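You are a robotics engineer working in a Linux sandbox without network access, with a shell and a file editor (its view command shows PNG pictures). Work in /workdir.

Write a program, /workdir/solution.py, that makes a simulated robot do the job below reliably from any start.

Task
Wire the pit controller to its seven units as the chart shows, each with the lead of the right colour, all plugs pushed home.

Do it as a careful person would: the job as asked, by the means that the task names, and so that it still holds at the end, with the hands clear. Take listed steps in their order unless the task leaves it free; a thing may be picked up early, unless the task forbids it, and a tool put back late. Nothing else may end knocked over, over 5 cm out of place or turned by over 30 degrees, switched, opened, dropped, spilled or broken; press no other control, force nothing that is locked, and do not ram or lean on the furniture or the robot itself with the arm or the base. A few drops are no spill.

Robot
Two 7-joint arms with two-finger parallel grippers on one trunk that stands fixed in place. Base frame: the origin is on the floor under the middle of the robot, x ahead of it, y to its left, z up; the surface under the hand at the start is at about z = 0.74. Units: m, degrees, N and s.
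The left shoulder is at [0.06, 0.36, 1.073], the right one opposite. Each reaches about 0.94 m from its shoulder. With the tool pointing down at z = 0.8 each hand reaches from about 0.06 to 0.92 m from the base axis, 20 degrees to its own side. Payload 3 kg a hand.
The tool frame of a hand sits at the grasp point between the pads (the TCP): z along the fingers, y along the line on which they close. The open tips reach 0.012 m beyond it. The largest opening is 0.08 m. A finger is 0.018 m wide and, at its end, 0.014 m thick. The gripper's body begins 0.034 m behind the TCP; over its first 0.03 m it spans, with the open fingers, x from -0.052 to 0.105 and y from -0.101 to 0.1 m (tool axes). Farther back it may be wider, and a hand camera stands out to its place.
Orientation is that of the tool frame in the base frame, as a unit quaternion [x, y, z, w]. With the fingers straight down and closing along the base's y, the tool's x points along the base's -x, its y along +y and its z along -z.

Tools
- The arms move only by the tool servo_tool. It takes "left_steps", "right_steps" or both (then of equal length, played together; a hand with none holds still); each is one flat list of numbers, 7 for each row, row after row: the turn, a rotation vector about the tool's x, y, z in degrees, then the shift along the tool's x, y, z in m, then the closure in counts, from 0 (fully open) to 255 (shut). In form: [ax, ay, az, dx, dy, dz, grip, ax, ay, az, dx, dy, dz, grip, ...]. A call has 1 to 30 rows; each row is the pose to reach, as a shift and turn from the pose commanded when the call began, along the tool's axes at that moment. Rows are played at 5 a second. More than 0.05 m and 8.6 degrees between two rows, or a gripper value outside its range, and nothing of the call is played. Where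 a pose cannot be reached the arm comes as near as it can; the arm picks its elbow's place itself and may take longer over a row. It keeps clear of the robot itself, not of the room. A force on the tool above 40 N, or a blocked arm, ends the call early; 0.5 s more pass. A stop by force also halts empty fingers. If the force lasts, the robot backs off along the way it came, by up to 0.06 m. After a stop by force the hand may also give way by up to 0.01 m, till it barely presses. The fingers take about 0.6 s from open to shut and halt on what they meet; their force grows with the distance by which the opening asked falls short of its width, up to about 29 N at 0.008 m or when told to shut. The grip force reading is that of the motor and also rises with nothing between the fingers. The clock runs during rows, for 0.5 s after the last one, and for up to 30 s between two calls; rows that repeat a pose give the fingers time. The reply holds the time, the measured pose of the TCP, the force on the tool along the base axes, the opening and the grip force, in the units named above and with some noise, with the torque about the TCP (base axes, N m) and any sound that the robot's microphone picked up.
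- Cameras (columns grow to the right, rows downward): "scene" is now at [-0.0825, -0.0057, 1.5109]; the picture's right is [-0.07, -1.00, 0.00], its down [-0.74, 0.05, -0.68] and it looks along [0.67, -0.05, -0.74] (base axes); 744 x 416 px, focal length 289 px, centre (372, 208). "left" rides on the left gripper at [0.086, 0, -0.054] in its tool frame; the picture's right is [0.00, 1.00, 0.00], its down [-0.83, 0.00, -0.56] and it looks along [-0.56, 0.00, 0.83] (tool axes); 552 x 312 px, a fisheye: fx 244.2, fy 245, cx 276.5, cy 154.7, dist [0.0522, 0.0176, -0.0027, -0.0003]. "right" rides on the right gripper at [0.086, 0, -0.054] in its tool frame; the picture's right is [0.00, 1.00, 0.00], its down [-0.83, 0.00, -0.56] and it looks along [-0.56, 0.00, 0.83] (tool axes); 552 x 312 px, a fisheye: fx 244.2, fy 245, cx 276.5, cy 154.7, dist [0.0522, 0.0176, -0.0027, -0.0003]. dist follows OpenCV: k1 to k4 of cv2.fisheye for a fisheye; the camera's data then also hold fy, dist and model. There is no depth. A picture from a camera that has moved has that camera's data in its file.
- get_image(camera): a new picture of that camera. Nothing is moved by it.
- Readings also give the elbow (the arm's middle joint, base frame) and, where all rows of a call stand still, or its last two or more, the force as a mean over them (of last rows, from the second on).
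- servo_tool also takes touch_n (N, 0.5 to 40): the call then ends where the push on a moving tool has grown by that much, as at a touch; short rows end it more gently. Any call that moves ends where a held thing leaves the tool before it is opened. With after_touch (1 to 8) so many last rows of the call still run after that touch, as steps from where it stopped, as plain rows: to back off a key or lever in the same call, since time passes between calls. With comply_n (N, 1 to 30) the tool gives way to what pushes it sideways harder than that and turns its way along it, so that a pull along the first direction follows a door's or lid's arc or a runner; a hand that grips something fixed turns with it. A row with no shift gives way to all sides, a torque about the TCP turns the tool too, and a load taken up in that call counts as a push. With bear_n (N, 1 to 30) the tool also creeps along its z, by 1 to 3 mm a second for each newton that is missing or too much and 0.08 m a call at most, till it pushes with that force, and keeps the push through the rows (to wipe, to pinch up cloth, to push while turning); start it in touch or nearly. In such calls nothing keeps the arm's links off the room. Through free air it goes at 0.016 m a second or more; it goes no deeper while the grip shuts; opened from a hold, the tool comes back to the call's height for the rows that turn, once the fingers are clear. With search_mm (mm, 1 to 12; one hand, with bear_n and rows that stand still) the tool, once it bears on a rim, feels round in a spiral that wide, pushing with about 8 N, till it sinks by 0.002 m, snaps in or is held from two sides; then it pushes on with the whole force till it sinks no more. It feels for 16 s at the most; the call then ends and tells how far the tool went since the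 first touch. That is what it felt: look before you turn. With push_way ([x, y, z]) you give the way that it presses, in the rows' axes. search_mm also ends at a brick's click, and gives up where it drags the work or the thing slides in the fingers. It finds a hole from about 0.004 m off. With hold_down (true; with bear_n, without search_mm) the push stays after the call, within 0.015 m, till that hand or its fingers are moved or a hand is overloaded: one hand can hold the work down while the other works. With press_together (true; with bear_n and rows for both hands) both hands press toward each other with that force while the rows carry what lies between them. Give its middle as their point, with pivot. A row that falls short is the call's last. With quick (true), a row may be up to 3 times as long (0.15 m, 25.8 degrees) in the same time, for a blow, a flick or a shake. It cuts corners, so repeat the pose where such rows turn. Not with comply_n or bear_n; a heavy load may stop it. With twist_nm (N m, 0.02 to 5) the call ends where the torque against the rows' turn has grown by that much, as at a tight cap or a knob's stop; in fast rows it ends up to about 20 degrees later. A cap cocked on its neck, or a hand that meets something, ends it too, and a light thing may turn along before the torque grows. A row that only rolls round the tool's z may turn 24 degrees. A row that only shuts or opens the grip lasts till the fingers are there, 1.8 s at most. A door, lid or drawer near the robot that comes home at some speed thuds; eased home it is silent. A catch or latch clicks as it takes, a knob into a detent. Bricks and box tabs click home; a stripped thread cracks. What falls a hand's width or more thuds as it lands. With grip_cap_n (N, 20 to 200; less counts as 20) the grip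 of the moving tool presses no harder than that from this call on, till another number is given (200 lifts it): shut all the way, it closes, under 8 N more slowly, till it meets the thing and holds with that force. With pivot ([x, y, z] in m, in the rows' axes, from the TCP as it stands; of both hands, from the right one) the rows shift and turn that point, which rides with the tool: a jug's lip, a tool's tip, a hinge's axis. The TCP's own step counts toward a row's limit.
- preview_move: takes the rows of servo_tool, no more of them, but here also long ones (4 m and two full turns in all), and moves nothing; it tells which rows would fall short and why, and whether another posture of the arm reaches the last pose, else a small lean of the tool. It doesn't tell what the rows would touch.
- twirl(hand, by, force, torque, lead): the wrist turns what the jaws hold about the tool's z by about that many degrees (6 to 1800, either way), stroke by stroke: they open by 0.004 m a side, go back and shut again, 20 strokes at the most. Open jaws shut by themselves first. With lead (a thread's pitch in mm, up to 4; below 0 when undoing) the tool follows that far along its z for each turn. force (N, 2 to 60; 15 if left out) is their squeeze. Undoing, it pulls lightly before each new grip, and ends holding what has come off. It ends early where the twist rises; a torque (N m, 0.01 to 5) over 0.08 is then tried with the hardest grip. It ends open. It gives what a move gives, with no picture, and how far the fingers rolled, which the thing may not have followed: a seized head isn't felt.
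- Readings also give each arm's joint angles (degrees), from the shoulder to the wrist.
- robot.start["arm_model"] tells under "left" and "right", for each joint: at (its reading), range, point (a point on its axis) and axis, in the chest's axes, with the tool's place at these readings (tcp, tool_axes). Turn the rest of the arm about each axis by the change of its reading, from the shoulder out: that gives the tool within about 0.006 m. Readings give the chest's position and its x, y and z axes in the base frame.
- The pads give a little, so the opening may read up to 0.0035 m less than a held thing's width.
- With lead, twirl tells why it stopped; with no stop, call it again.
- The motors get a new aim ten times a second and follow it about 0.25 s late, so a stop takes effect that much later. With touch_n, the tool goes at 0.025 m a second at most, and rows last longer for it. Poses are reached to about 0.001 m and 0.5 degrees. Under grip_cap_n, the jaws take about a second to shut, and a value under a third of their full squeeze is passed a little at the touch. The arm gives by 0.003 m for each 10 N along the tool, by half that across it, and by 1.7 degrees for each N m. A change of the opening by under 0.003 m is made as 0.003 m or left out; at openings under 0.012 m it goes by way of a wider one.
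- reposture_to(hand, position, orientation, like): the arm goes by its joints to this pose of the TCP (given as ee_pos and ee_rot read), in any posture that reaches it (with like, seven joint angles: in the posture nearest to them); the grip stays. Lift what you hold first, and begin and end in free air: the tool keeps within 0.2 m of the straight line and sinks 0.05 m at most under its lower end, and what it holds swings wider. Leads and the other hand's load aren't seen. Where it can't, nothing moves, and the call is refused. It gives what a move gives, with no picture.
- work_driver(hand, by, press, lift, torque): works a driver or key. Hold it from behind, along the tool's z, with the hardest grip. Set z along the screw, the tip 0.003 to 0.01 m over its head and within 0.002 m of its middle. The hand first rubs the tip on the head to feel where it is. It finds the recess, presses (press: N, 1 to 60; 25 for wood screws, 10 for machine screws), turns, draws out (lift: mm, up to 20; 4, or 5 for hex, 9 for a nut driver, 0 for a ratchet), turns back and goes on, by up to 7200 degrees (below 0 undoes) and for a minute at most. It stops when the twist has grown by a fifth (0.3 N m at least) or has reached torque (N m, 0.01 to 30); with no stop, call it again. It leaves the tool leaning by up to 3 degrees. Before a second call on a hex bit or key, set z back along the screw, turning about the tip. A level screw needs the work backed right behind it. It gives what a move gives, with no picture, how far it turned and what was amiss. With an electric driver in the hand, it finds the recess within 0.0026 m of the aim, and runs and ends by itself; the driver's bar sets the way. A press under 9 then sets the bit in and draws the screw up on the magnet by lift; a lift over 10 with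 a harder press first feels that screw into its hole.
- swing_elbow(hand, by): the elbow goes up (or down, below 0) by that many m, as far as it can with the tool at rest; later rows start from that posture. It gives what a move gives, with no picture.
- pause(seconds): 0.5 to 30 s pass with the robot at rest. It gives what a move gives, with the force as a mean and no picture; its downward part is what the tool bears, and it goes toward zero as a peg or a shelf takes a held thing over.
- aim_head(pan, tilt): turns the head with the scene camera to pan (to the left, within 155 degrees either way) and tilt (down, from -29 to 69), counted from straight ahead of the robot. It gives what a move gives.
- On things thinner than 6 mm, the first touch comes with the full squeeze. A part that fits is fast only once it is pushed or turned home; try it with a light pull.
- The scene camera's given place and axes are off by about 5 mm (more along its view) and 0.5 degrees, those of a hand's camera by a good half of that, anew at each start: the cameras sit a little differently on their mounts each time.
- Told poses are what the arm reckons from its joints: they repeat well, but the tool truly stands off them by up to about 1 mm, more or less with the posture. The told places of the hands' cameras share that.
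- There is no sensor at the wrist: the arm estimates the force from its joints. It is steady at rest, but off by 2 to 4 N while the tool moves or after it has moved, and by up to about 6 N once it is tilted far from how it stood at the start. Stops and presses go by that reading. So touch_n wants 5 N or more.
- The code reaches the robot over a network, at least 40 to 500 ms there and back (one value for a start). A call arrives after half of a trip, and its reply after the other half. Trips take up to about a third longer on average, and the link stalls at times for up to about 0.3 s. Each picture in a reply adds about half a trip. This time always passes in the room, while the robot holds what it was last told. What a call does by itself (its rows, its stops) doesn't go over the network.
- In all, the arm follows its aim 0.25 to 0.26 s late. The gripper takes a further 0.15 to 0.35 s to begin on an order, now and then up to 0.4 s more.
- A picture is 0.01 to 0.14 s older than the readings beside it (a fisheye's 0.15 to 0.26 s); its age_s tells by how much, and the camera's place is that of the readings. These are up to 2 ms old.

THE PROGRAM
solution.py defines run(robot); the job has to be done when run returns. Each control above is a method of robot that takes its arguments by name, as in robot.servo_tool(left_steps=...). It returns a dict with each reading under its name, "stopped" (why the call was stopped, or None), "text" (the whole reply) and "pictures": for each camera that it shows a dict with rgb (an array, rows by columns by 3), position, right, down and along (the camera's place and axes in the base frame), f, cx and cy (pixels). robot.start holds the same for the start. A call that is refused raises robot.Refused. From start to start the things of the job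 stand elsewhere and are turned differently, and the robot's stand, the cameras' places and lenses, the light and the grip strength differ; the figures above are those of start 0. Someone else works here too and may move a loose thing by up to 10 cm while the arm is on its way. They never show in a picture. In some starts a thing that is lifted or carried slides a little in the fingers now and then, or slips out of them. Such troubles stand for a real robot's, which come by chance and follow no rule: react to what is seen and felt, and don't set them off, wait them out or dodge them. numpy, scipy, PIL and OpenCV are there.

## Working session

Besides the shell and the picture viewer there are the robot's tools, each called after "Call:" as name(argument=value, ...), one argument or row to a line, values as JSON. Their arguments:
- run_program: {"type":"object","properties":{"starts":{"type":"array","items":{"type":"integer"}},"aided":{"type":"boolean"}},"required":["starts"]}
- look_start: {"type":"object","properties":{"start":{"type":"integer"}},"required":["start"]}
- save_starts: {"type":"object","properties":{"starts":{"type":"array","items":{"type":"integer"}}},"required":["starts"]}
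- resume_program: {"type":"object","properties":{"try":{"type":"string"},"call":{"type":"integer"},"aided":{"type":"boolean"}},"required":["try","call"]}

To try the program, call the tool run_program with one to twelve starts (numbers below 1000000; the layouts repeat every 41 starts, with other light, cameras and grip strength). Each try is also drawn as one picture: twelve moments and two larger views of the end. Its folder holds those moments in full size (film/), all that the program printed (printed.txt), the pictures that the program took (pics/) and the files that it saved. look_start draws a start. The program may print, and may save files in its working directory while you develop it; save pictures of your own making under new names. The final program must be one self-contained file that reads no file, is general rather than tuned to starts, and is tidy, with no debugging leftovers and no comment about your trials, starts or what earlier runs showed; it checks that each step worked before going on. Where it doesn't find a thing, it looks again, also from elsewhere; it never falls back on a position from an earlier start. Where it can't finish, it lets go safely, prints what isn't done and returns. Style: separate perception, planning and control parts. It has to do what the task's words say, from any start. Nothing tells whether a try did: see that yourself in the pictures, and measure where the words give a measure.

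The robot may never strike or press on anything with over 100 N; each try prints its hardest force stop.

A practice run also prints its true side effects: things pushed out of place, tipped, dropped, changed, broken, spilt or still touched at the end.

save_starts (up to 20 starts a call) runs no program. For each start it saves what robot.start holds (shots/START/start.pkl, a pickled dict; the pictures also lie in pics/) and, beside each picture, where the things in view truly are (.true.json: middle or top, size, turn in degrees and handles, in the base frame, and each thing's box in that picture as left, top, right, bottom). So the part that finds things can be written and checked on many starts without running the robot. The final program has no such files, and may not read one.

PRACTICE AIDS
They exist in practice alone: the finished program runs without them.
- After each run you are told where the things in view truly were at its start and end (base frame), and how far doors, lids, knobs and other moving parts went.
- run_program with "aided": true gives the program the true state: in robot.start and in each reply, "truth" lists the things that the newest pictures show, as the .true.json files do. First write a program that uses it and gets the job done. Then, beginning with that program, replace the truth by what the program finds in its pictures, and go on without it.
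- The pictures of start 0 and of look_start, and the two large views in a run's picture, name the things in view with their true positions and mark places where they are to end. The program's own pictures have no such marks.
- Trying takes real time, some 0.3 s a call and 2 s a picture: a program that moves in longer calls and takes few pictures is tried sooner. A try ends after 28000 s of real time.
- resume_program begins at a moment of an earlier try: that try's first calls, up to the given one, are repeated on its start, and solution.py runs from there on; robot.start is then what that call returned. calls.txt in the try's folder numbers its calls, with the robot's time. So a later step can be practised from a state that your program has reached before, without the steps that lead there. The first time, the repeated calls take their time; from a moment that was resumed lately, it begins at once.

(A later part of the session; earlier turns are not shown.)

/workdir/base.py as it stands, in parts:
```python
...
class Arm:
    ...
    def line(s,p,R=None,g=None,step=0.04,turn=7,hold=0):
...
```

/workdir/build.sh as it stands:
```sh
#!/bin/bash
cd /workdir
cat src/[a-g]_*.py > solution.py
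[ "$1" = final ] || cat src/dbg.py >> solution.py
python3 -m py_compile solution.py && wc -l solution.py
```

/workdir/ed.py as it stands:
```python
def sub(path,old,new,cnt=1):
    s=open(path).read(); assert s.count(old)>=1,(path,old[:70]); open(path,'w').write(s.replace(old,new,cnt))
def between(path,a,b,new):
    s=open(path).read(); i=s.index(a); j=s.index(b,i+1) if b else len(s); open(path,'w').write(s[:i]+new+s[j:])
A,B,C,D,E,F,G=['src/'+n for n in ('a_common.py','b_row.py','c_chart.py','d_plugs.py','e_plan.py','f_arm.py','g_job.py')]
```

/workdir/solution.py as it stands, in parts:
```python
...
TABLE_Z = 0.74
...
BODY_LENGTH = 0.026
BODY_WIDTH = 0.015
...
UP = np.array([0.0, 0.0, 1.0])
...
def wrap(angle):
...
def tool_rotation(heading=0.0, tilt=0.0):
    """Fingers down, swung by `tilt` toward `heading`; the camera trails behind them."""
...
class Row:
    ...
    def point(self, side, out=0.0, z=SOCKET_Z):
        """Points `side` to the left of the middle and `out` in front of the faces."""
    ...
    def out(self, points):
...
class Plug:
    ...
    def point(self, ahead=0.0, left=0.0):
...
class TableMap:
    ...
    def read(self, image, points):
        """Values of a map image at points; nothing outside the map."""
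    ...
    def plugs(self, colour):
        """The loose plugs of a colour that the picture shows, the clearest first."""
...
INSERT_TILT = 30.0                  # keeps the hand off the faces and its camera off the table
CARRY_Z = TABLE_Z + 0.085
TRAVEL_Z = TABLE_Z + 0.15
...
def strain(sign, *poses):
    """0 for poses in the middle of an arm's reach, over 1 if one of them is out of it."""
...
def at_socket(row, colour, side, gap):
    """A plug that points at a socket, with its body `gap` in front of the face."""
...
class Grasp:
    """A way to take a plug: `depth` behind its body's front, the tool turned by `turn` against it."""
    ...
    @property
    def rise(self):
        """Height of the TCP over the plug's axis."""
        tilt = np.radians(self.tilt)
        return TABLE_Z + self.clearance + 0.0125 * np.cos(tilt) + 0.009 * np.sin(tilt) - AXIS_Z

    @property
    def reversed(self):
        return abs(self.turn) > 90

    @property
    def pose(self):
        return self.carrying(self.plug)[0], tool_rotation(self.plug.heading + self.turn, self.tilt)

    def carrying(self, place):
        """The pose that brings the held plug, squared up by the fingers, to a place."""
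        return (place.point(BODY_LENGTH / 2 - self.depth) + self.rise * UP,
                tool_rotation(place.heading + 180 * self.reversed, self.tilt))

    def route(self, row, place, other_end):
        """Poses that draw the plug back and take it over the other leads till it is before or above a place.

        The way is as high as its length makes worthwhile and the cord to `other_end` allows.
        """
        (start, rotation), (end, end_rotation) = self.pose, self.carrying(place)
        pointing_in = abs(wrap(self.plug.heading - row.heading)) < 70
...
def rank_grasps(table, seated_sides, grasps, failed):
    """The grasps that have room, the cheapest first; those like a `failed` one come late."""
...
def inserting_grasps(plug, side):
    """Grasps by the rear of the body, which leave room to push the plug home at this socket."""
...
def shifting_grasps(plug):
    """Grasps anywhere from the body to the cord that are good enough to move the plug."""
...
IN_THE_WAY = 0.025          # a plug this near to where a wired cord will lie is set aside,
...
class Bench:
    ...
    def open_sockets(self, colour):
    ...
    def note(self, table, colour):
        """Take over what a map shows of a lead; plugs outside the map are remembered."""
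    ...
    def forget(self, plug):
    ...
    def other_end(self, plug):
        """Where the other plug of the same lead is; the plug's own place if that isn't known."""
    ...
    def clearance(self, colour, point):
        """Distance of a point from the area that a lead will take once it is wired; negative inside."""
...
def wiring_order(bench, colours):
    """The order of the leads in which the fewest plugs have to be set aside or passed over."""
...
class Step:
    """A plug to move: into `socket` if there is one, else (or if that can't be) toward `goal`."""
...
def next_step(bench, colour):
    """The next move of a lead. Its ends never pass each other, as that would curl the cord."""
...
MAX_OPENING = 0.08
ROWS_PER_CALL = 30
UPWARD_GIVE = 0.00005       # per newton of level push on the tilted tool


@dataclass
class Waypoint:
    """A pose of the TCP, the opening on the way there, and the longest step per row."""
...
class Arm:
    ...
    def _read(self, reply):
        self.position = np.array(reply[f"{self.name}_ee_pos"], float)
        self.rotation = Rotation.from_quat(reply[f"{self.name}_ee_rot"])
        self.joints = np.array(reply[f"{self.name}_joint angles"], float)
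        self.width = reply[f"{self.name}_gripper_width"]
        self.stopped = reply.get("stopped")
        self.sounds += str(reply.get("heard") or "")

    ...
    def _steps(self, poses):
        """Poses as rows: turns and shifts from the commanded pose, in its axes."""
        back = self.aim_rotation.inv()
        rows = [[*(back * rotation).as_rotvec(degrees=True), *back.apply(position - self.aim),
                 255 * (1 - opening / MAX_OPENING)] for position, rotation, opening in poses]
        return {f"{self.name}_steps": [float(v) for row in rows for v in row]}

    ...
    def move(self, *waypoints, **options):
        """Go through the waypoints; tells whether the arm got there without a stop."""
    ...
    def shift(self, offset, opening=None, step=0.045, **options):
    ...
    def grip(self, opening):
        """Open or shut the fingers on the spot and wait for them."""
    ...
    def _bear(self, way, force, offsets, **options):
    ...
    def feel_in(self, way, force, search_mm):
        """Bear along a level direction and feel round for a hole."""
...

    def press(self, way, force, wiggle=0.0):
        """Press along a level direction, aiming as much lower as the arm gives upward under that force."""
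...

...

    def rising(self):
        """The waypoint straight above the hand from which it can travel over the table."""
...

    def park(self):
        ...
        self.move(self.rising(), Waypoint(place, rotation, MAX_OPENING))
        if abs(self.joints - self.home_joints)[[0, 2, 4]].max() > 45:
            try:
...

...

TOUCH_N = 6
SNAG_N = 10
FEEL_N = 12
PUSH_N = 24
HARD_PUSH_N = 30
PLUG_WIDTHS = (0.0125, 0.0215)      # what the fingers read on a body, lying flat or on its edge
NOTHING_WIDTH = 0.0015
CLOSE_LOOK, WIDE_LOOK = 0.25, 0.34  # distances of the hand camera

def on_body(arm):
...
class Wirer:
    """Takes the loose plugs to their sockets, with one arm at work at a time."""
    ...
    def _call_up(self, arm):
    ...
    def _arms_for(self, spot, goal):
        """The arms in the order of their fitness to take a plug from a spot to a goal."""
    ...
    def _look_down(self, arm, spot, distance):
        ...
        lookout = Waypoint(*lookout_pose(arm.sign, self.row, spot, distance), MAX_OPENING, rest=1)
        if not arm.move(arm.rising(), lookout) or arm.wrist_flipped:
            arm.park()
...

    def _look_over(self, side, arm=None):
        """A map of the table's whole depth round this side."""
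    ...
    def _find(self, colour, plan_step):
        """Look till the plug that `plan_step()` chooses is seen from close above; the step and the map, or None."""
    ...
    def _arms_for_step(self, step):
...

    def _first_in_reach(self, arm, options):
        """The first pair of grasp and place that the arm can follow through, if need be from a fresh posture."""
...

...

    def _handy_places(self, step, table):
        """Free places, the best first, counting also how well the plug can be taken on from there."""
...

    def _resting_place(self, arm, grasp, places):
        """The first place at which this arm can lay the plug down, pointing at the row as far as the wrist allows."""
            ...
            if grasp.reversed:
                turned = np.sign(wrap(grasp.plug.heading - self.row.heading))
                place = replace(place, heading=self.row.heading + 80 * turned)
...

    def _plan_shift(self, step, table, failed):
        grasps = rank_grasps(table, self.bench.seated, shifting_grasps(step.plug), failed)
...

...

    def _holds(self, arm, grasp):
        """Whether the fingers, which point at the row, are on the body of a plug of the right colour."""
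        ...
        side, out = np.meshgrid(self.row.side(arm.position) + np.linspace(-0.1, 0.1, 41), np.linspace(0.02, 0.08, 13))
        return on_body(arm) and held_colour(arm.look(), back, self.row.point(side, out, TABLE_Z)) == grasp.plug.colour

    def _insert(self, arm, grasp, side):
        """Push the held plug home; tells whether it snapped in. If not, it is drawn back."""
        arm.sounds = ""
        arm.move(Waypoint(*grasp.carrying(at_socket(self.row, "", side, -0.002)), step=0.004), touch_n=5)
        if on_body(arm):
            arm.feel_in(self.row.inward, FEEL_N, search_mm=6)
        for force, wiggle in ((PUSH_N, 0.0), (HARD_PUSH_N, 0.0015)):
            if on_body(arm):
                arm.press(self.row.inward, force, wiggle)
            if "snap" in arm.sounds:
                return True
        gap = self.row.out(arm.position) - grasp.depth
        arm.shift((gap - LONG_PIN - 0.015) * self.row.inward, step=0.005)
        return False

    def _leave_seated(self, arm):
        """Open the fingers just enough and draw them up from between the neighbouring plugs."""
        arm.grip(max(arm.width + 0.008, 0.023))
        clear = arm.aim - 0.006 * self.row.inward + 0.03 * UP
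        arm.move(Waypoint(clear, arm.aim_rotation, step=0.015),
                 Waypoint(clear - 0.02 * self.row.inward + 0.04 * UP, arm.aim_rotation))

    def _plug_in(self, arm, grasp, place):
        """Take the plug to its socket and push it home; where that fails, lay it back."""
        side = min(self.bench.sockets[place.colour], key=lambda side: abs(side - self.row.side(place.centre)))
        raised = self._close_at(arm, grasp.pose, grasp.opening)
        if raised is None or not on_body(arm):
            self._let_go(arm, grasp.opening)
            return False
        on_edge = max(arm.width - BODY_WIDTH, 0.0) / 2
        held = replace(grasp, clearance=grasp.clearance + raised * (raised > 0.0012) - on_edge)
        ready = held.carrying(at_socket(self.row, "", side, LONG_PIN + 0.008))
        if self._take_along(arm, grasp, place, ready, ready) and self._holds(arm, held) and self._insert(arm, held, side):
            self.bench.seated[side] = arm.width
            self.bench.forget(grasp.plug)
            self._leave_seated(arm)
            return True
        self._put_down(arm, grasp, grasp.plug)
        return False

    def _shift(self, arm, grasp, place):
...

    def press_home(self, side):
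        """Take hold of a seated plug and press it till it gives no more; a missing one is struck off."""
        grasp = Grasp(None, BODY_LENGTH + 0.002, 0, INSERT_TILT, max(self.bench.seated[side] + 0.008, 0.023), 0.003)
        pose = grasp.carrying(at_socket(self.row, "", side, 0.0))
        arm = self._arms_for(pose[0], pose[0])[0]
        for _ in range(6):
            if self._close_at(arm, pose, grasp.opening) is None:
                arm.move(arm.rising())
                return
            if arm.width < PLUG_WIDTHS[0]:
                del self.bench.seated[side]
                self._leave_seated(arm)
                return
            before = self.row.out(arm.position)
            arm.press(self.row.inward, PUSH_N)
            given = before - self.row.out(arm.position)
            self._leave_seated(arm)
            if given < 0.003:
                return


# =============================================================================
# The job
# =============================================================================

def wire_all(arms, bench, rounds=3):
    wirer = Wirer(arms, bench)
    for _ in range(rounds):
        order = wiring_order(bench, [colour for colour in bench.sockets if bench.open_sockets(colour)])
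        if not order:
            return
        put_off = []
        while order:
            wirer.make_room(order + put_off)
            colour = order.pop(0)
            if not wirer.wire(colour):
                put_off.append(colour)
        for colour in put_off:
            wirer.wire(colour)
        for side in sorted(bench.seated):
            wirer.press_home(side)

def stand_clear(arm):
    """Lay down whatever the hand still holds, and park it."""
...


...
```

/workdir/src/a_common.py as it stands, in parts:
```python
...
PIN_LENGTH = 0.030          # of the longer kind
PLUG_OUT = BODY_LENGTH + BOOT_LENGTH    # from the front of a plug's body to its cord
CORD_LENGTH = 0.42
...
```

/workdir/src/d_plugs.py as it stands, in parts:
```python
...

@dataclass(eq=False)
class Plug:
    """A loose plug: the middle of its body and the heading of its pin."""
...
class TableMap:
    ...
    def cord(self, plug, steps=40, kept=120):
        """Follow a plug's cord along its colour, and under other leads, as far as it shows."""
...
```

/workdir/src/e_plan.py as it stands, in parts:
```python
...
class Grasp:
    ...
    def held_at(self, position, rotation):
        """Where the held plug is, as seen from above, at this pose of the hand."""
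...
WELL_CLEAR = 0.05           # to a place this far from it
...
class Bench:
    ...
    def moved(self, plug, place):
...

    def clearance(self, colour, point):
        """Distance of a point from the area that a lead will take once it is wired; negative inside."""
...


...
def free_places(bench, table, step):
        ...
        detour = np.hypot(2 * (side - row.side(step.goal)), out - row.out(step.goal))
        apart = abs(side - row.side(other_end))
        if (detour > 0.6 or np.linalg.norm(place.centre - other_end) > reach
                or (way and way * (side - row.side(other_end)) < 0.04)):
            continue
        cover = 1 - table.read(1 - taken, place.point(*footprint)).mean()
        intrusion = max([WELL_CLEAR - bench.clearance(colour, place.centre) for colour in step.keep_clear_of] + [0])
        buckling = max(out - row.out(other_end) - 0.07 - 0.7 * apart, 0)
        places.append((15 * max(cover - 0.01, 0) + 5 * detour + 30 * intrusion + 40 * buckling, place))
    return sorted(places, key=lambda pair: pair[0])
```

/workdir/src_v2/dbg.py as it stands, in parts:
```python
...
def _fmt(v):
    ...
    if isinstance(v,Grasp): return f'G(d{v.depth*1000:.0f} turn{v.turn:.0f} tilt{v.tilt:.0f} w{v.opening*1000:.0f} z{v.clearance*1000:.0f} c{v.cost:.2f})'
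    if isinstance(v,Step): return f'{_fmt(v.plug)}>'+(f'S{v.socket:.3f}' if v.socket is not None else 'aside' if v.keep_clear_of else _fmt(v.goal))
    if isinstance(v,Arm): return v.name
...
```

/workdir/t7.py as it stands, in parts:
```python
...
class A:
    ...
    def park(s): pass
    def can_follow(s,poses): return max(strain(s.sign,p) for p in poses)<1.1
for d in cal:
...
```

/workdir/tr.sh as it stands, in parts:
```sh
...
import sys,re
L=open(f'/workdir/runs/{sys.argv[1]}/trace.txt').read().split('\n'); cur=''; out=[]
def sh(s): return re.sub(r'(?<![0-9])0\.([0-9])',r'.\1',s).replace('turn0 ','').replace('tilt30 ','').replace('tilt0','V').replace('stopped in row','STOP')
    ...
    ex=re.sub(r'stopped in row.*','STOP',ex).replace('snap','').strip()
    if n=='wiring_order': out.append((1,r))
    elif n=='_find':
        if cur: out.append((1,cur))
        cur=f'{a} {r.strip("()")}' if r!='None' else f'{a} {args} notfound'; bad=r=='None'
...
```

```bash
cd /workdir && python3 - <<'EOF'
from ed import *
# ---------------- arm
sub(F,'''UPWARD_GIVE = 0.00005       # per newton of level push on the tilted tool
''','''UPWARD_GIVE = 0.00005       # per newton of level push on the tilted tool
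TOUCH_N = 6
SNAG_N = 10
''')
sub(F,'''        self.width = reply[f"{self.name}_gripper_width"]
''','''        self.force = np.array(reply[f"{self.name}_force"], float)
        self.width = reply[f"{self.name}_gripper_width"]
''')
sub(F,'''255 * (1 - opening / MAX_OPENING)]''','''255 * max(1 - opening / MAX_OPENING, 0)]''')
between(F,'    def press(','    def can_follow(','''    def ease_over(self, way, position):
        """Bear lightly along a level direction while the hand goes across it, in line with a position."""
        offset = position - self.aim
        self._bear(way, TOUCH_N, np.outer(np.linspace(0.2, 1, 5), offset - (offset @ way) * way))

    def press(self, way, force, wiggle=0.0):
        """Press along a level direction, aiming as much lower as the arm gives upward under that force."""
        angles = np.arange(22 if wiggle else 8) * np.pi / 4
        circle = np.outer(np.cos(angles), np.cross(UP, way)) + np.outer(np.sin(angles), UP)
        circle[-2:] = 0
        self._bear(way, force, wiggle * circle - UPWARD_GIVE * force * UP)

''')
between(F,'    def rising(','        if abs(self.joints - self.home','''    def rise(self):
        """Go straight up to where the hand can travel; if a cord holds it, give way to the pull first."""
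        for _ in range(5):
            pull = np.linalg.norm(self.force)
            if self.stopped and pull > 3:
                eased = self.aim + 0.05 * self.force / pull
                self.move(Waypoint(np.r_[eased[:2], max(eased[2], TABLE_Z + 0.04)], self.aim_rotation, step=0.01),
                          touch_n=SNAG_N)
            if self.aim[2] < TRAVEL_Z - 0.005:
                self.shift((TRAVEL_Z - self.aim[2]) * UP, touch_n=SNAG_N - 2)
            if not self.stopped:
                return

    def park(self):
        """Stand aside, hand open and high, with the arm in its usual posture."""
        if self.parked:
            return
        place, rotation = np.array([0.45, self.sign * 0.50, TABLE_Z + 0.33]), tool_rotation()
        for _ in range(3):
            self.rise()
            self.move(Waypoint(place, rotation, MAX_OPENING))
            if not self.stopped:
                break
''')
# ---------------- job
sub(G,'''TOUCH_N = 6
SNAG_N = 10
FEEL_N''','''FEEL_N''')
sub(G,'''NOTHING_WIDTH = 0.0015
''','''CORD_WIDTHS = (0.0015, 0.0065)
''')
s=open(G).read().replace('NOTHING_WIDTH','CORD_WIDTHS[0]'); open(G,'w').write(s)
sub(G,'''        if not arm.move(arm.rising(), lookout) or arm.wrist_flipped:''','''        arm.rise()
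        if not arm.move(lookout) or arm.wrist_flipped:''')
between(G,'    def _first_in_reach(','    def _handy_places(','''    def _first_in_reach(self, arm, step, options):
        """The first pair of grasp and place that the arm can follow through, if need be from a fresh posture."""
        while options:
            self._call_up(arm)
            for grasp, place in options:
                position, rotation = grasp.pose
                route = grasp.route(self.row, place, self.bench.other_end(step.plug))
                if arm.can_follow([(np.r_[position[:2], TRAVEL_Z], rotation), grasp.pose, *route, grasp.carrying(place)]):
                    return arm, grasp, place
            if arm.parked:
                break
            arm.park()
        return None

    def _plan_insertion(self, step, table, failed, tolerance):
        place = at_socket(self.row, step.plug.colour, step.socket, 0.0)
        grasps = rank_grasps(table, step.plug, self.bench.seated, inserting_grasps(step.plug, step.socket), failed)
        by_turn = {grasp.turn: grasp for grasp in reversed(grasps) if grasp.cost < tolerance}
        for arm in self._arms_for_step(step):
            plan = self._first_in_reach(arm, step, [
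                (grasp, place) for grasp in sorted(by_turn.values(), key=lambda grasp: grasp.cost)
                if strain(arm.sign, grasp.pose, grasp.carrying(place)) < 1])
            if plan:
                return plan
        return None

''')
sub(G,'wrap(grasp.plug.heading - self.row.heading)','wrap(grasp.line.heading - self.row.heading)')
between(G,'    def _plan_shift(','    def _holds(','''    def _plan_shift(self, step, table, failed, tolerance=np.inf):
        grasps = shifting_grasps(step.plug, table.cord(step.plug))
        grasps = [grasp for grasp in rank_grasps(table, step.plug, self.bench.seated, grasps, failed)
                  if grasp.cost < tolerance]
        if not grasps:
            return None
        arms = self._arms_for(step.plug.centre, step.goal)
        places = self._handy_places(step, self._look_over(self.row.side(step.goal), arms[0]))
        for limit, arm in itertools.product((grasps[0].cost + 1, np.inf), arms):
            options = ((grasp, self._resting_place(arm, grasp, places))
                       for grasp in grasps if grasp.cost < limit and strain(arm.sign, grasp.pose) < 1)
            plan = self._first_in_reach(arm, step, list(itertools.islice((pair for pair in options if pair[1]), 12)))
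            if plan:
                return plan
        return None

    # ---- handling a plug ----------------------------------------------------

    def _close_at(self, arm, pose, opening):
        """Come down to a pose and shut the fingers; how much higher the hand stands, or None if it was stopped."""
        self._call_up(arm)
        position, rotation = pose
        for _ in range(2):
            arm.rise()
            if arm.move(Waypoint(np.r_[position[:2], TRAVEL_Z], rotation, opening),
                        Waypoint(position + 0.045 * UP, rotation, step=0.03)):
                arm.move(Waypoint(position, rotation, step=0.005), touch_n=TOUCH_N)
            raised = arm.position[2] - position[2]
            if raised < 0.005:
                arm.grip(0.0)
                return raised
            if arm.stopped:
                break
            arm.park()
        return None

    def _let_go(self, arm, opening):
        if arm.opening == 0:
            arm.grip(max(opening, arm.width + 0.008))
        arm.rise()

    def _carry(self, arm, *poses):
        """Move with a plug in hand, stopping at a snag; tells whether it got there, still held."""
        return arm.move(*(Waypoint(*pose) for pose in poses), touch_n=SNAG_N) and arm.width > CORD_WIDTHS[0]

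    def _take_along(self, arm, plug, grasp, place, *onward):
        arm.shift(0.005 * UP)
        return self._carry(arm, *grasp.route(self.row, place, self.bench.other_end(plug)), *onward)

    def _put_down(self, arm, plug, grasp, pose):
        """Lower the held plug to the table at a pose of the hand, and let go."""
        if arm.width > CORD_WIDTHS[0]:
            arm.move(Waypoint(pose[0] + 0.001 * UP, pose[1], step=0.005), touch_n=TOUCH_N)
        self.bench.moved(plug, grasp.held_at(arm.position, arm.rotation))
        self._let_go(arm, grasp.opening)

    def _put_back(self, arm, plug, grasp):
        """Lay the held plug where it was, which slackens a snagged cord; if that can't be, right below the hand."""
        position, rotation = grasp.pose
        height = min(max(arm.aim[2], position[2] + np.linalg.norm(arm.aim - position)), CARRY_Z)
        middle = (arm.aim + position) / 2
        middle = self.row.point(self.row.side(middle), max(self.row.out(middle), 0.07), max(middle[2], height))
        if arm.width < CORD_WIDTHS[0] or not self._carry(arm, (middle, rotation), (np.r_[position[:2], height], rotation)):
            position, rotation = np.r_[arm.aim[:2], position[2]], arm.aim_rotation
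        self._put_down(arm, plug, grasp, (position, rotation))

''')
sub(G,'== grasp.plug.colour','== grasp.line.colour')
between(G,'    def _insert(','    def press_home(','''    def _insert(self, arm, grasp, side):
        """Push the held plug home; tells whether it snapped in. If not, it is drawn back.

        A plug that is tipped in the fingers jams with its pin in the hole; moving the hand up or down levels it.
        """
        inward = self.row.inward
        home, rotation = grasp.carrying(at_socket(self.row, "", side, 0.0))

        def still_short():
            return "snap" not in arm.sounds and on_body(arm) and (home - arm.position) @ inward > -0.003

        arm.sounds = ""
        arm.move(Waypoint(home + 0.002 * inward, rotation, step=0.004), touch_n=5)
        if on_body(arm):
            arm.feel_in(inward, FEEL_N, search_mm=6)
            arm.press(inward, PUSH_N)
        for height in (None, 0.0, -0.003, -0.006, 0.003, 0.006):
            if height is not None and still_short():
                arm.ease_over(inward, home + height * UP)
            if still_short():
                arm.press(inward, HARD_PUSH_N, wiggle=0.0015)
        if "snap" in arm.sounds:
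            return True
        arm.shift(((home - arm.position) @ inward - PIN_LENGTH - 0.015) * inward, step=0.005)
        return False

    def _leave_seated(self, arm):
        """Open the fingers just enough and draw them up from between the neighbouring plugs."""
        arm.grip(max(arm.width + 0.008, 0.023))
        clear = arm.aim - 0.006 * self.row.inward + 0.03 * UP
        arm.move(Waypoint(clear, arm.aim_rotation, step=0.015),
                 Waypoint(clear - 0.02 * self.row.inward + 0.04 * UP, arm.aim_rotation), touch_n=SNAG_N)
        arm.rise()

    def _plug_in(self, step, arm, grasp, place):
        """Take the plug to its socket and push it home; where that fails, lay it back."""
        raised = self._close_at(arm, grasp.pose, grasp.opening)
        if raised is None or not on_body(arm):
            self._let_go(arm, grasp.opening)
            return False
        on_edge = max(arm.width - BODY_WIDTH, 0.0) / 2
        held = replace(grasp, clearance=grasp.clearance + raised * (raised > 0.0012) - on_edge)
        ready = held.carrying(at_socket(self.row, "", step.socket, PIN_LENGTH + 0.008))
        if (self._take_along(arm, step.plug, grasp, place, ready, ready)
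                and self._holds(arm, held) and self._insert(arm, held, step.socket)):
            self.bench.seated[step.socket] = arm.width
            self.bench.forget(step.plug)
            self._leave_seated(arm)
            return True
        self._put_back(arm, step.plug, grasp)
        return False

    def _shift(self, step, arm, grasp, place):
        """Move a plug to another place on the table; tells whether it got there."""
        widest = CORD_WIDTHS[1] if grasp.slack else PLUG_WIDTHS[1]
        if self._close_at(arm, grasp.pose, grasp.opening) is None or not CORD_WIDTHS[0] < arm.width < widest:
            self._let_go(arm, grasp.opening)
            return False
        if not self._take_along(arm, step.plug, grasp, place):
            self._put_back(arm, step.plug, grasp)
            return False
        self._put_down(arm, step.plug, grasp, grasp.carrying(place))
        return True

    # ---- the steps of the job -----------------------------------------------

    def wire(self, colour, tries=14):
        """Get the plugs of a lead home; tells whether both are."""
        failed, shifts = [], 0
        for _ in range(tries):
            found = self.bench.open_sockets(colour) and self._find(colour, lambda: next_step(self.bench, colour))
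            if not found:
                break
            step, table = found
            plan = step.socket is not None and self._plan_insertion(step, table, failed, 1.2 + shifts)
            if plan and self._plug_in(step, *plan):
                failed, shifts = [], 0
                continue
            if not plan:
                plan = self._plan_shift(step, table, failed)
                if not plan:
                    break
                if self._shift(step, *plan):
                    shifts += step.socket is not None
                    continue
            failed.append(plan[1])
        return not self.bench.open_sockets(colour)

    def look_about(self, colour):
        """Look afresh at the plugs that lie where a lead is to be wired."""
        table = self._look_over(np.mean(self.bench.sockets[colour]))
        for other in self.bench.sockets:
            if self.bench.open_sockets(other):
                self.bench.note(table, other)

    def make_room(self, order):
        """Set aside the plugs of the later leads on which the first lead of this order would come to lie.

        A plug that is hard to take or lies under another lead stays, since moving it would tangle the two.
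        """
        def step_aside(colour):
            plug = min(self.bench.loose[colour], key=lambda plug: self.bench.clearance(order[0], plug.centre))
            if self.bench.clearance(order[0], plug.centre) < IN_THE_WAY:
                return Step(plug, plug.centre, keep_clear_of=order[:order.index(colour)])
            return None

        for colour in order[1:]:
            failed = []
            for _ in range(4):
                found = self.bench.loose[colour] and step_aside(colour) and self._find(colour, lambda: step_aside(colour))
                if not found or found[1].cord(found[0].plug).covered_at < np.inf:
                    break
                plan = self._plan_shift(*found, failed, tolerance=1.5)
                if not plan:
                    break
                if not self._shift(found[0], *plan):
                    failed.append(plan[1])

''')
between(G,'    def press_home(','def stand_clear(','''    def press_home(self, side):
        """Take hold of a seated plug and press it till it gives no more; a missing one is struck off."""
        grasp = Grasp(None, BODY_LENGTH + 0.002, 0, INSERT_TILT, max(self.bench.seated[side] + 0.008, 0.023), 0.003)
        pose = grasp.carrying(at_socket(self.row, "", side, 0.0))
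        for arm in self._arms_for(pose[0], pose[0]):
            for _ in range(6):
                if strain(arm.sign, pose) > 1.05 or self._close_at(arm, pose, grasp.opening) is None:
                    arm.rise()
                    break
                before = self.row.out(arm.position)
                if arm.width < PLUG_WIDTHS[0]:
                    del self.bench.seated[side]
                else:
                    arm.press(self.row.inward, PUSH_N)
                given = before - self.row.out(arm.position)
                self._leave_seated(arm)
                if given < 0.003:
                    return


# =============================================================================
# The job
# =============================================================================

def wire_round(wirer):
    """Try each open lead, in an order that follows what is seen; those that resist get a second turn."""
    bench, put_off = wirer.bench, []
    while waiting := [colour for colour in bench.sockets if bench.open_sockets(colour) and colour not in put_off]:
        if len(waiting + put_off) > 1:
            wirer.look_about(wiring_order(bench, waiting)[0])
        order = wiring_order(bench, waiting)
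        wirer.make_room(order + put_off)
        if not wirer.wire(order[0]):
            put_off.append(order[0])
    for colour in put_off:
        wirer.wire(colour)


def wire_all(arms, bench, rounds=3):
    wirer = Wirer(arms, bench)
    for _ in range(rounds):
        wire_round(wirer)
        for side in sorted(bench.seated):
            wirer.press_home(side)
        if not any(map(bench.open_sockets, bench.sockets)):
            return


''')
# dbg + trace tool
sub('src/dbg.py',"if isinstance(v,Step): return","if isinstance(v,Cord): return '.'\n    if isinstance(v,Step): return")
sub('tr.sh',"""g=re.search(r'G\\((.*?)\\)',args)[1]; g=re.sub(r' w\\d+','',g)
        cur+=f' {n[1:5]} {args[0]} {g}'+(' to '+re.search(r'\\((s\\S+ o\\S+)',args.split(')',1)[1])[1] if n=='_shift' else '')""","""g=re.search(r'G\\((.*?)\\)',args)[1]; g=re.sub(r' w\\d+','',g)
        cur+=f' {n[1:5]} {re.search("left|right",args)[0][0]} {g}'+(' to '+re.findall(r'\\((s\\S+ o\\S+)',args)[-1] if n=='_shift' else '')""")
sub('tr.sh',"""    if n=='wiring_order': out.append((1,r))""","""    if n=='wiring_order':
        if not order.endswith(r[1:]): out.append((1,r))
        order=r""")
sub('tr.sh',"cur=''; out=[]","cur=''; out=[]; order=''")
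EOF
./build.sh; python3 -m pyflakes solution.py 2>/dev/null | head; cat t7.py | head -40
```

```text
1645 solution.py
from t4 import *
from dataclasses import field,replace
exec(open('src/e_plan.py').read()); exec(open('src/f_arm.py').read()); exec(open('src/g_job.py').read())
class A:
    def __init__(s,sign): s.sign=sign; s.parked=True; s.name='lr'[sign<0]
    def park(s): pass
    def can_follow(s,poses): return max(strain(s.sign,p) for p in poses)<1.1
for d in cal:
    P=pics(d); x,y,h,U,M=cal[d]; row=Row(x,y,h)
    T=[TableMap(View(P[k][2],M[P[k][1]]),row) for k in (1,9)]
    b=Bench(row); b.sockets=dict(zip('yellow black red green purple white blue'.split(),zip(port_sides(),U[[2,0,1,4,3,6,5]])))
    b.loose={c:max((t.plugs(c)[:2] for t in T),key=lambda p:sum(q.score for q in p)) for c in COLOURS}
    t0=time.time(); o=wiring_order(b,list(COLOURS)); print(d,round(x,3),o,round(time.time()-t0,2))
    w=Wirer([A(1),A(-1)],b); s=''
    for i,c in enumerate(o):
        for p in b.loose[c]:
            if any(b.clearance(k,p.centre)<IN_THE_WAY for k in o[:i]):
                t=T[0] if row.side(p.centre)>0 else T[1]; w._look_over=lambda *a:t
                t0=time.time(); pl=w._plan_shift(Step(p,p.centre,keep_clear_of=o[:i]),t,[])
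                s+=f' {c[:3]}({row.side(p.centre):.2f},{row.out(p.centre):.2f})>'+(f'{pl[0].name}{pl[1].tilt:.0f}({row.side(pl[2].centre):.2f},{row.out(pl[2].centre):.2f})' if pl else 'None')
    print('  ',s,round(time.time()-t0,1))
    print('  ',[(c[:3],None if st.socket is None else round(st.socket,2)) for c in o for st in [next_step(b,c)]])
```

```bash
cd /workdir && python3 - <<'EOF'
from ed import *
sub(G,'''                if self._shift(step, *plan):
                    shifts += step.socket is not None
                    continue
''','''                shifts += self._shift(step, *plan) and step.socket is not None
''')
sub(G,'self._carry(arm, (middle, rotation), (np.r_[position[:2], height], rotation)):','self._carry(arm, (middle, arm.aim_rotation), (np.r_[position[:2], height], rotation)):')
sub(F,'if self.stopped and pull > 3:','if self.stopped and pull > 3 and self.force[2] < 1:')
EOF
./build.sh && sed -i 's/def can_follow(s,poses)/def rise(s): pass\n    def can_follow(s,poses)/' t7.py && timeout 500 python3 t7.py 2>&1 | cut -c1-330
```

```text
1643 solution.py
runs/009_start0 0.725 ['black', 'red', 'green', 'purple', 'white', 'blue', 'yellow'] 0.03
    whi(0.03,0.11)>r0(0.02,0.15) whi(-0.02,0.10)>r0(-0.01,0.18) blu(0.22,0.16)>l0(0.21,0.24) blu(0.27,0.14)>l0(0.29,0.21) yel(0.34,0.12)>l0(0.35,0.17) 0.3
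   [('bla', np.float64(0.07)), ('red', None), ('gre', np.float64(0.0)), ('pur', None), ('whi', None), ('blu', None), ('yel', np.float64(0.11))]
runs/009_start14 0.675 ['black', 'red', 'green', 'purple', 'white', 'blue', 'yellow'] 0.03
    whi(-0.04,0.08)>r0(-0.04,0.18) whi(0.01,0.09)>l0(0.01,0.14) blu(0.28,0.04)>l30(0.32,0.18) blu(0.22,0.04)>l30(0.11,0.23) yel(0.38,0.05)>l0(0.39,0.13) 0.2
   [('bla', np.float64(0.07)), ('red', None), ('gre', np.float64(-0.25)), ('pur', None), ('whi', None), ('blu', None), ('yel', None)]
runs/009_start21 0.675 ['green', 'purple', 'white', 'blue', 'yellow', 'black', 'red'] 0.03
    whi(-0.02,0.06)>r30(-0.03,0.20) bla(0.13,0.12)>l0(0.20,0.27) red(-0.09,0.12)>r0(-0.04,0.26) red(-0.15,0.13)>r0(-0.24,0.27) 0.2
   [('gre', np.float64(-0.25)), ('pur', None), ('whi', None), ('blu', None), ('yel', np.float64(0.11)), ('bla', np.float64(0.07)), ('red', None)]
runs/009_start26 0.726 ['black', 'red', 'green', 'purple', 'white', 'blue', 'yellow'] 0.03
    whi(-0.05,0.07)>r0(-0.04,0.18) whi(0.01,0.08)>r0(0.01,0.14) blu(0.21,0.03)>l30(0.09,0.23) blu(0.26,0.03)>l30(0.41,0.12) yel(0.36,0.11)>l0(0.37,0.15) yel(0.30,0.12)>l0(0.31,0.20) 0.3
   [('bla', np.float64(0.07)), ('red', None), ('gre', np.float64(0.0)), ('pur', None), ('whi', None), ('blu', None), ('yel', np.float64(0.11))]
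runs/009_start29 0.576 ['black', 'red', 'green', 'purple', 'white', 'blue', 'yellow'] 0.03
    whi(0.04,0.07)>r30(0.04,0.17) whi(-0.01,0.10)>l0(-0.01,0.16) blu(0.29,0.05)>l0(0.42,0.10) blu(0.24,0.08)>l0(0.22,0.16) yel(0.32,0.14)>r0(0.32,0.26) 0.2
   [('bla', np.float64(0.07)), ('red', None), ('gre', np.float64(-0.25)), ('pur', None), ('whi', None), ('blu', None), ('yel', np.float64(0.11))]
runs/009_start5 0.575 ['green', 'purple', 'white', 'blue', 'yellow', 'black', 'red'] 0.03
    whi(-0.03,0.10)>l0(-0.03,0.18) bla(0.10,0.11)>r0(0.06,0.19) bla(0.15,0.08)>r30(0.24,0.09) red(-0.10,0.11)>l0(-0.04,0.26) red(-0.15,0.13)>l0(-0.20,0.26) 0.2
   [('gre', np.float64(-0.26)), ('pur', None), ('whi', None), ('blu', None), ('yel', np.float64(0.11)), ('bla', np.float64(0.07)), ('red', None)]
runs/009_start9 0.775 ['black', 'red', 'green', 'purple', 'white', 'blue', 'yellow'] 0.03
    whi(-0.07,0.04)>r30(-0.24,0.16) whi(-0.03,0.07)>r30(-0.00,0.15) blu(0.26,0.03)>l30(0.41,0.12) blu(0.20,0.03)>l30(0.05,0.18) yel(0.32,0.07)>l0(0.31,0.18) yel(0.37,0.07)>l0(0.39,0.14) 0.2
   [('bla', np.float64(0.07)), ('red', None), ('gre', np.float64(0.0)), ('pur', None), ('whi', None), ('blu', None), ('yel', np.float64(0.11))]
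```

```bash
cd /workdir && python3 - <<'EOF'
from ed import *
between(E,'    def clearance(','@dataclass\nclass Step','''    def depth(self, colour):
        """How far out from the faces a lead will lie once it is wired."""
        return PLUG_OUT + 0.45 * np.sqrt(max(CORD_LENGTH ** 2 - np.ptp(self.sockets[colour]) ** 2, 0.0))

    def clearance(self, colour, point):
        """Distance of a point from the area that a lead will take once it is wired; negative inside."""
        low, high = sorted(self.sockets[colour])
        middle, depth = (low + high) / 2, self.depth(colour)
        area = np.float32([(low, -1), (low, 0.075), (middle - 0.035, depth),
                           (middle + 0.035, depth), (high, 0.075), (high, -1)])
        return -cv2.pointPolygonTest(area, (float(self.row.side(point)), float(self.row.out(point))), True)


def wiring_order(bench, colours):
    """The order of the leads in which the fewest plugs have to be set aside, least far, or passed over."""
    covered, passed = {}, {}
    for wired, waiting in itertools.permutations(colours, 2):
        way = [*bench.sockets[wired], *(bench.row.side(plug.centre) for plug in bench.loose[wired])]
        plugs, trouble = bench.loose[waiting], 1 + 40 * max(bench.depth(wired) - 0.19, 0)
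        covered[wired, waiting] = [(trouble, plug) for plug in plugs if bench.clearance(wired, plug.centre) < IN_THE_WAY]
        passed[wired, waiting] = sum(min(way) < bench.row.side(plug.centre) < max(way) for plug in plugs)

    def effort(order):
        pairs, set_aside = list(itertools.combinations(order, 2)), {}
        for trouble, plug in itertools.chain(*(covered[pair] for pair in pairs)):
            set_aside[plug] = max(trouble, set_aside.get(plug, 0))
        return sum(set_aside.values()) + 0.3 * sum(passed[pair] for pair in pairs)

    return list(min(itertools.permutations(colours), key=effort))


''')
between(E,'        apart = abs(side','    return sorted(places','''        if (detour > 0.6 or np.linalg.norm(place.centre - other_end) > reach
                or (way and way * (side - row.side(other_end)) < 0.04)):
            continue
        cost = 5 * detour + 15 * max(0.99 - table.read(1 - taken, place.point(*footprint)).mean(), 0)
        if step.keep_clear_of:
            # Straight outward, and not so far past the other plug that the cord would buckle.
            cost += 30 * max(WELL_CLEAR - min(bench.clearance(colour, place.centre) for colour in step.keep_clear_of), 0)
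            cost += 40 * max(out - row.out(other_end) - 0.13, 0) + 40 * max(abs(side - own_side) - 0.04, 0)
        places.append((cost, place))
''')
sub(G,'''            for _ in range(4):
                found = self.bench.loose''','''            for _ in range(5):
                found = self.bench.loose''')
EOF
./build.sh && timeout 500 python3 t7.py 2>&1 | grep -v "np.float" | cut -c1-330
```

```text
1649 solution.py
runs/009_start0 0.725 ['black', 'red', 'green', 'white', 'purple', 'blue', 'yellow'] 0.04
    whi(0.03,0.11)>r0(0.02,0.15) whi(-0.02,0.10)>r0(-0.01,0.18) blu(0.22,0.16)>l0(0.22,0.24) blu(0.27,0.14)>l0(0.29,0.21) yel(0.34,0.12)>l0(0.35,0.17) 0.2
runs/009_start14 0.675 ['black', 'red', 'green', 'purple', 'white', 'blue', 'yellow'] 0.04
    whi(-0.04,0.08)>r0(-0.04,0.21) whi(0.01,0.09)>l0(0.01,0.14) blu(0.28,0.04)>l30(0.31,0.16) blu(0.22,0.04)>l30(0.22,0.18) yel(0.38,0.05)>l0(0.39,0.13) 0.2
runs/009_start21 0.675 ['black', 'red', 'green', 'purple', 'white', 'blue', 'yellow'] 0.04
    whi(-0.02,0.06)>r30(-0.03,0.20) whi(0.02,0.09)>r0(0.02,0.15) blu(0.19,0.07)>l0(0.20,0.18) blu(0.24,0.05)>l30(0.24,0.19) yel(0.39,0.10)>l0(0.39,0.14) yel(0.34,0.10)>l0(0.35,0.17) 0.2
runs/009_start26 0.726 ['black', 'red', 'green', 'purple', 'white', 'blue', 'yellow'] 0.04
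    whi(-0.05,0.07)>r0(-0.04,0.21) whi(0.01,0.08)>r0(0.01,0.14) blu(0.21,0.03)>l30(0.21,0.16) blu(0.26,0.03)>l30(0.26,0.16) yel(0.36,0.11)>l0(0.37,0.15) yel(0.30,0.12)>l0(0.31,0.20) 0.2
runs/009_start29 0.576 ['black', 'red', 'green', 'purple', 'white', 'blue', 'yellow'] 0.04
    whi(0.04,0.07)>r30(0.04,0.17) whi(-0.01,0.10)>l0(-0.01,0.18) blu(0.29,0.05)>l0(0.29,0.21) blu(0.24,0.08)>l0(0.24,0.18) yel(0.32,0.14)>r0(0.32,0.27) 0.2
runs/009_start5 0.575 ['black', 'red', 'green', 'purple', 'white', 'blue', 'yellow'] 0.04
    whi(0.02,0.09)>l0(0.02,0.15) whi(-0.03,0.10)>l0(-0.03,0.18) blu(0.25,0.14)>r0(0.24,0.23) blu(0.19,0.13)>r0(0.20,0.24) yel(0.29,0.10)>r0(0.29,0.21) yel(0.34,0.11)>l0(0.35,0.17) 0.2
runs/009_start9 0.775 ['black', 'red', 'green', 'white', 'purple', 'blue', 'yellow'] 0.04
    whi(-0.07,0.04)>r30(-0.08,0.20) whi(-0.03,0.07)>r30(-0.00,0.16) blu(0.26,0.03)>l30(0.27,0.17) blu(0.20,0.03)>l30(0.21,0.17) yel(0.32,0.07)>l0(0.32,0.18) yel(0.37,0.07)>l0(0.39,0.14) 0.2
```

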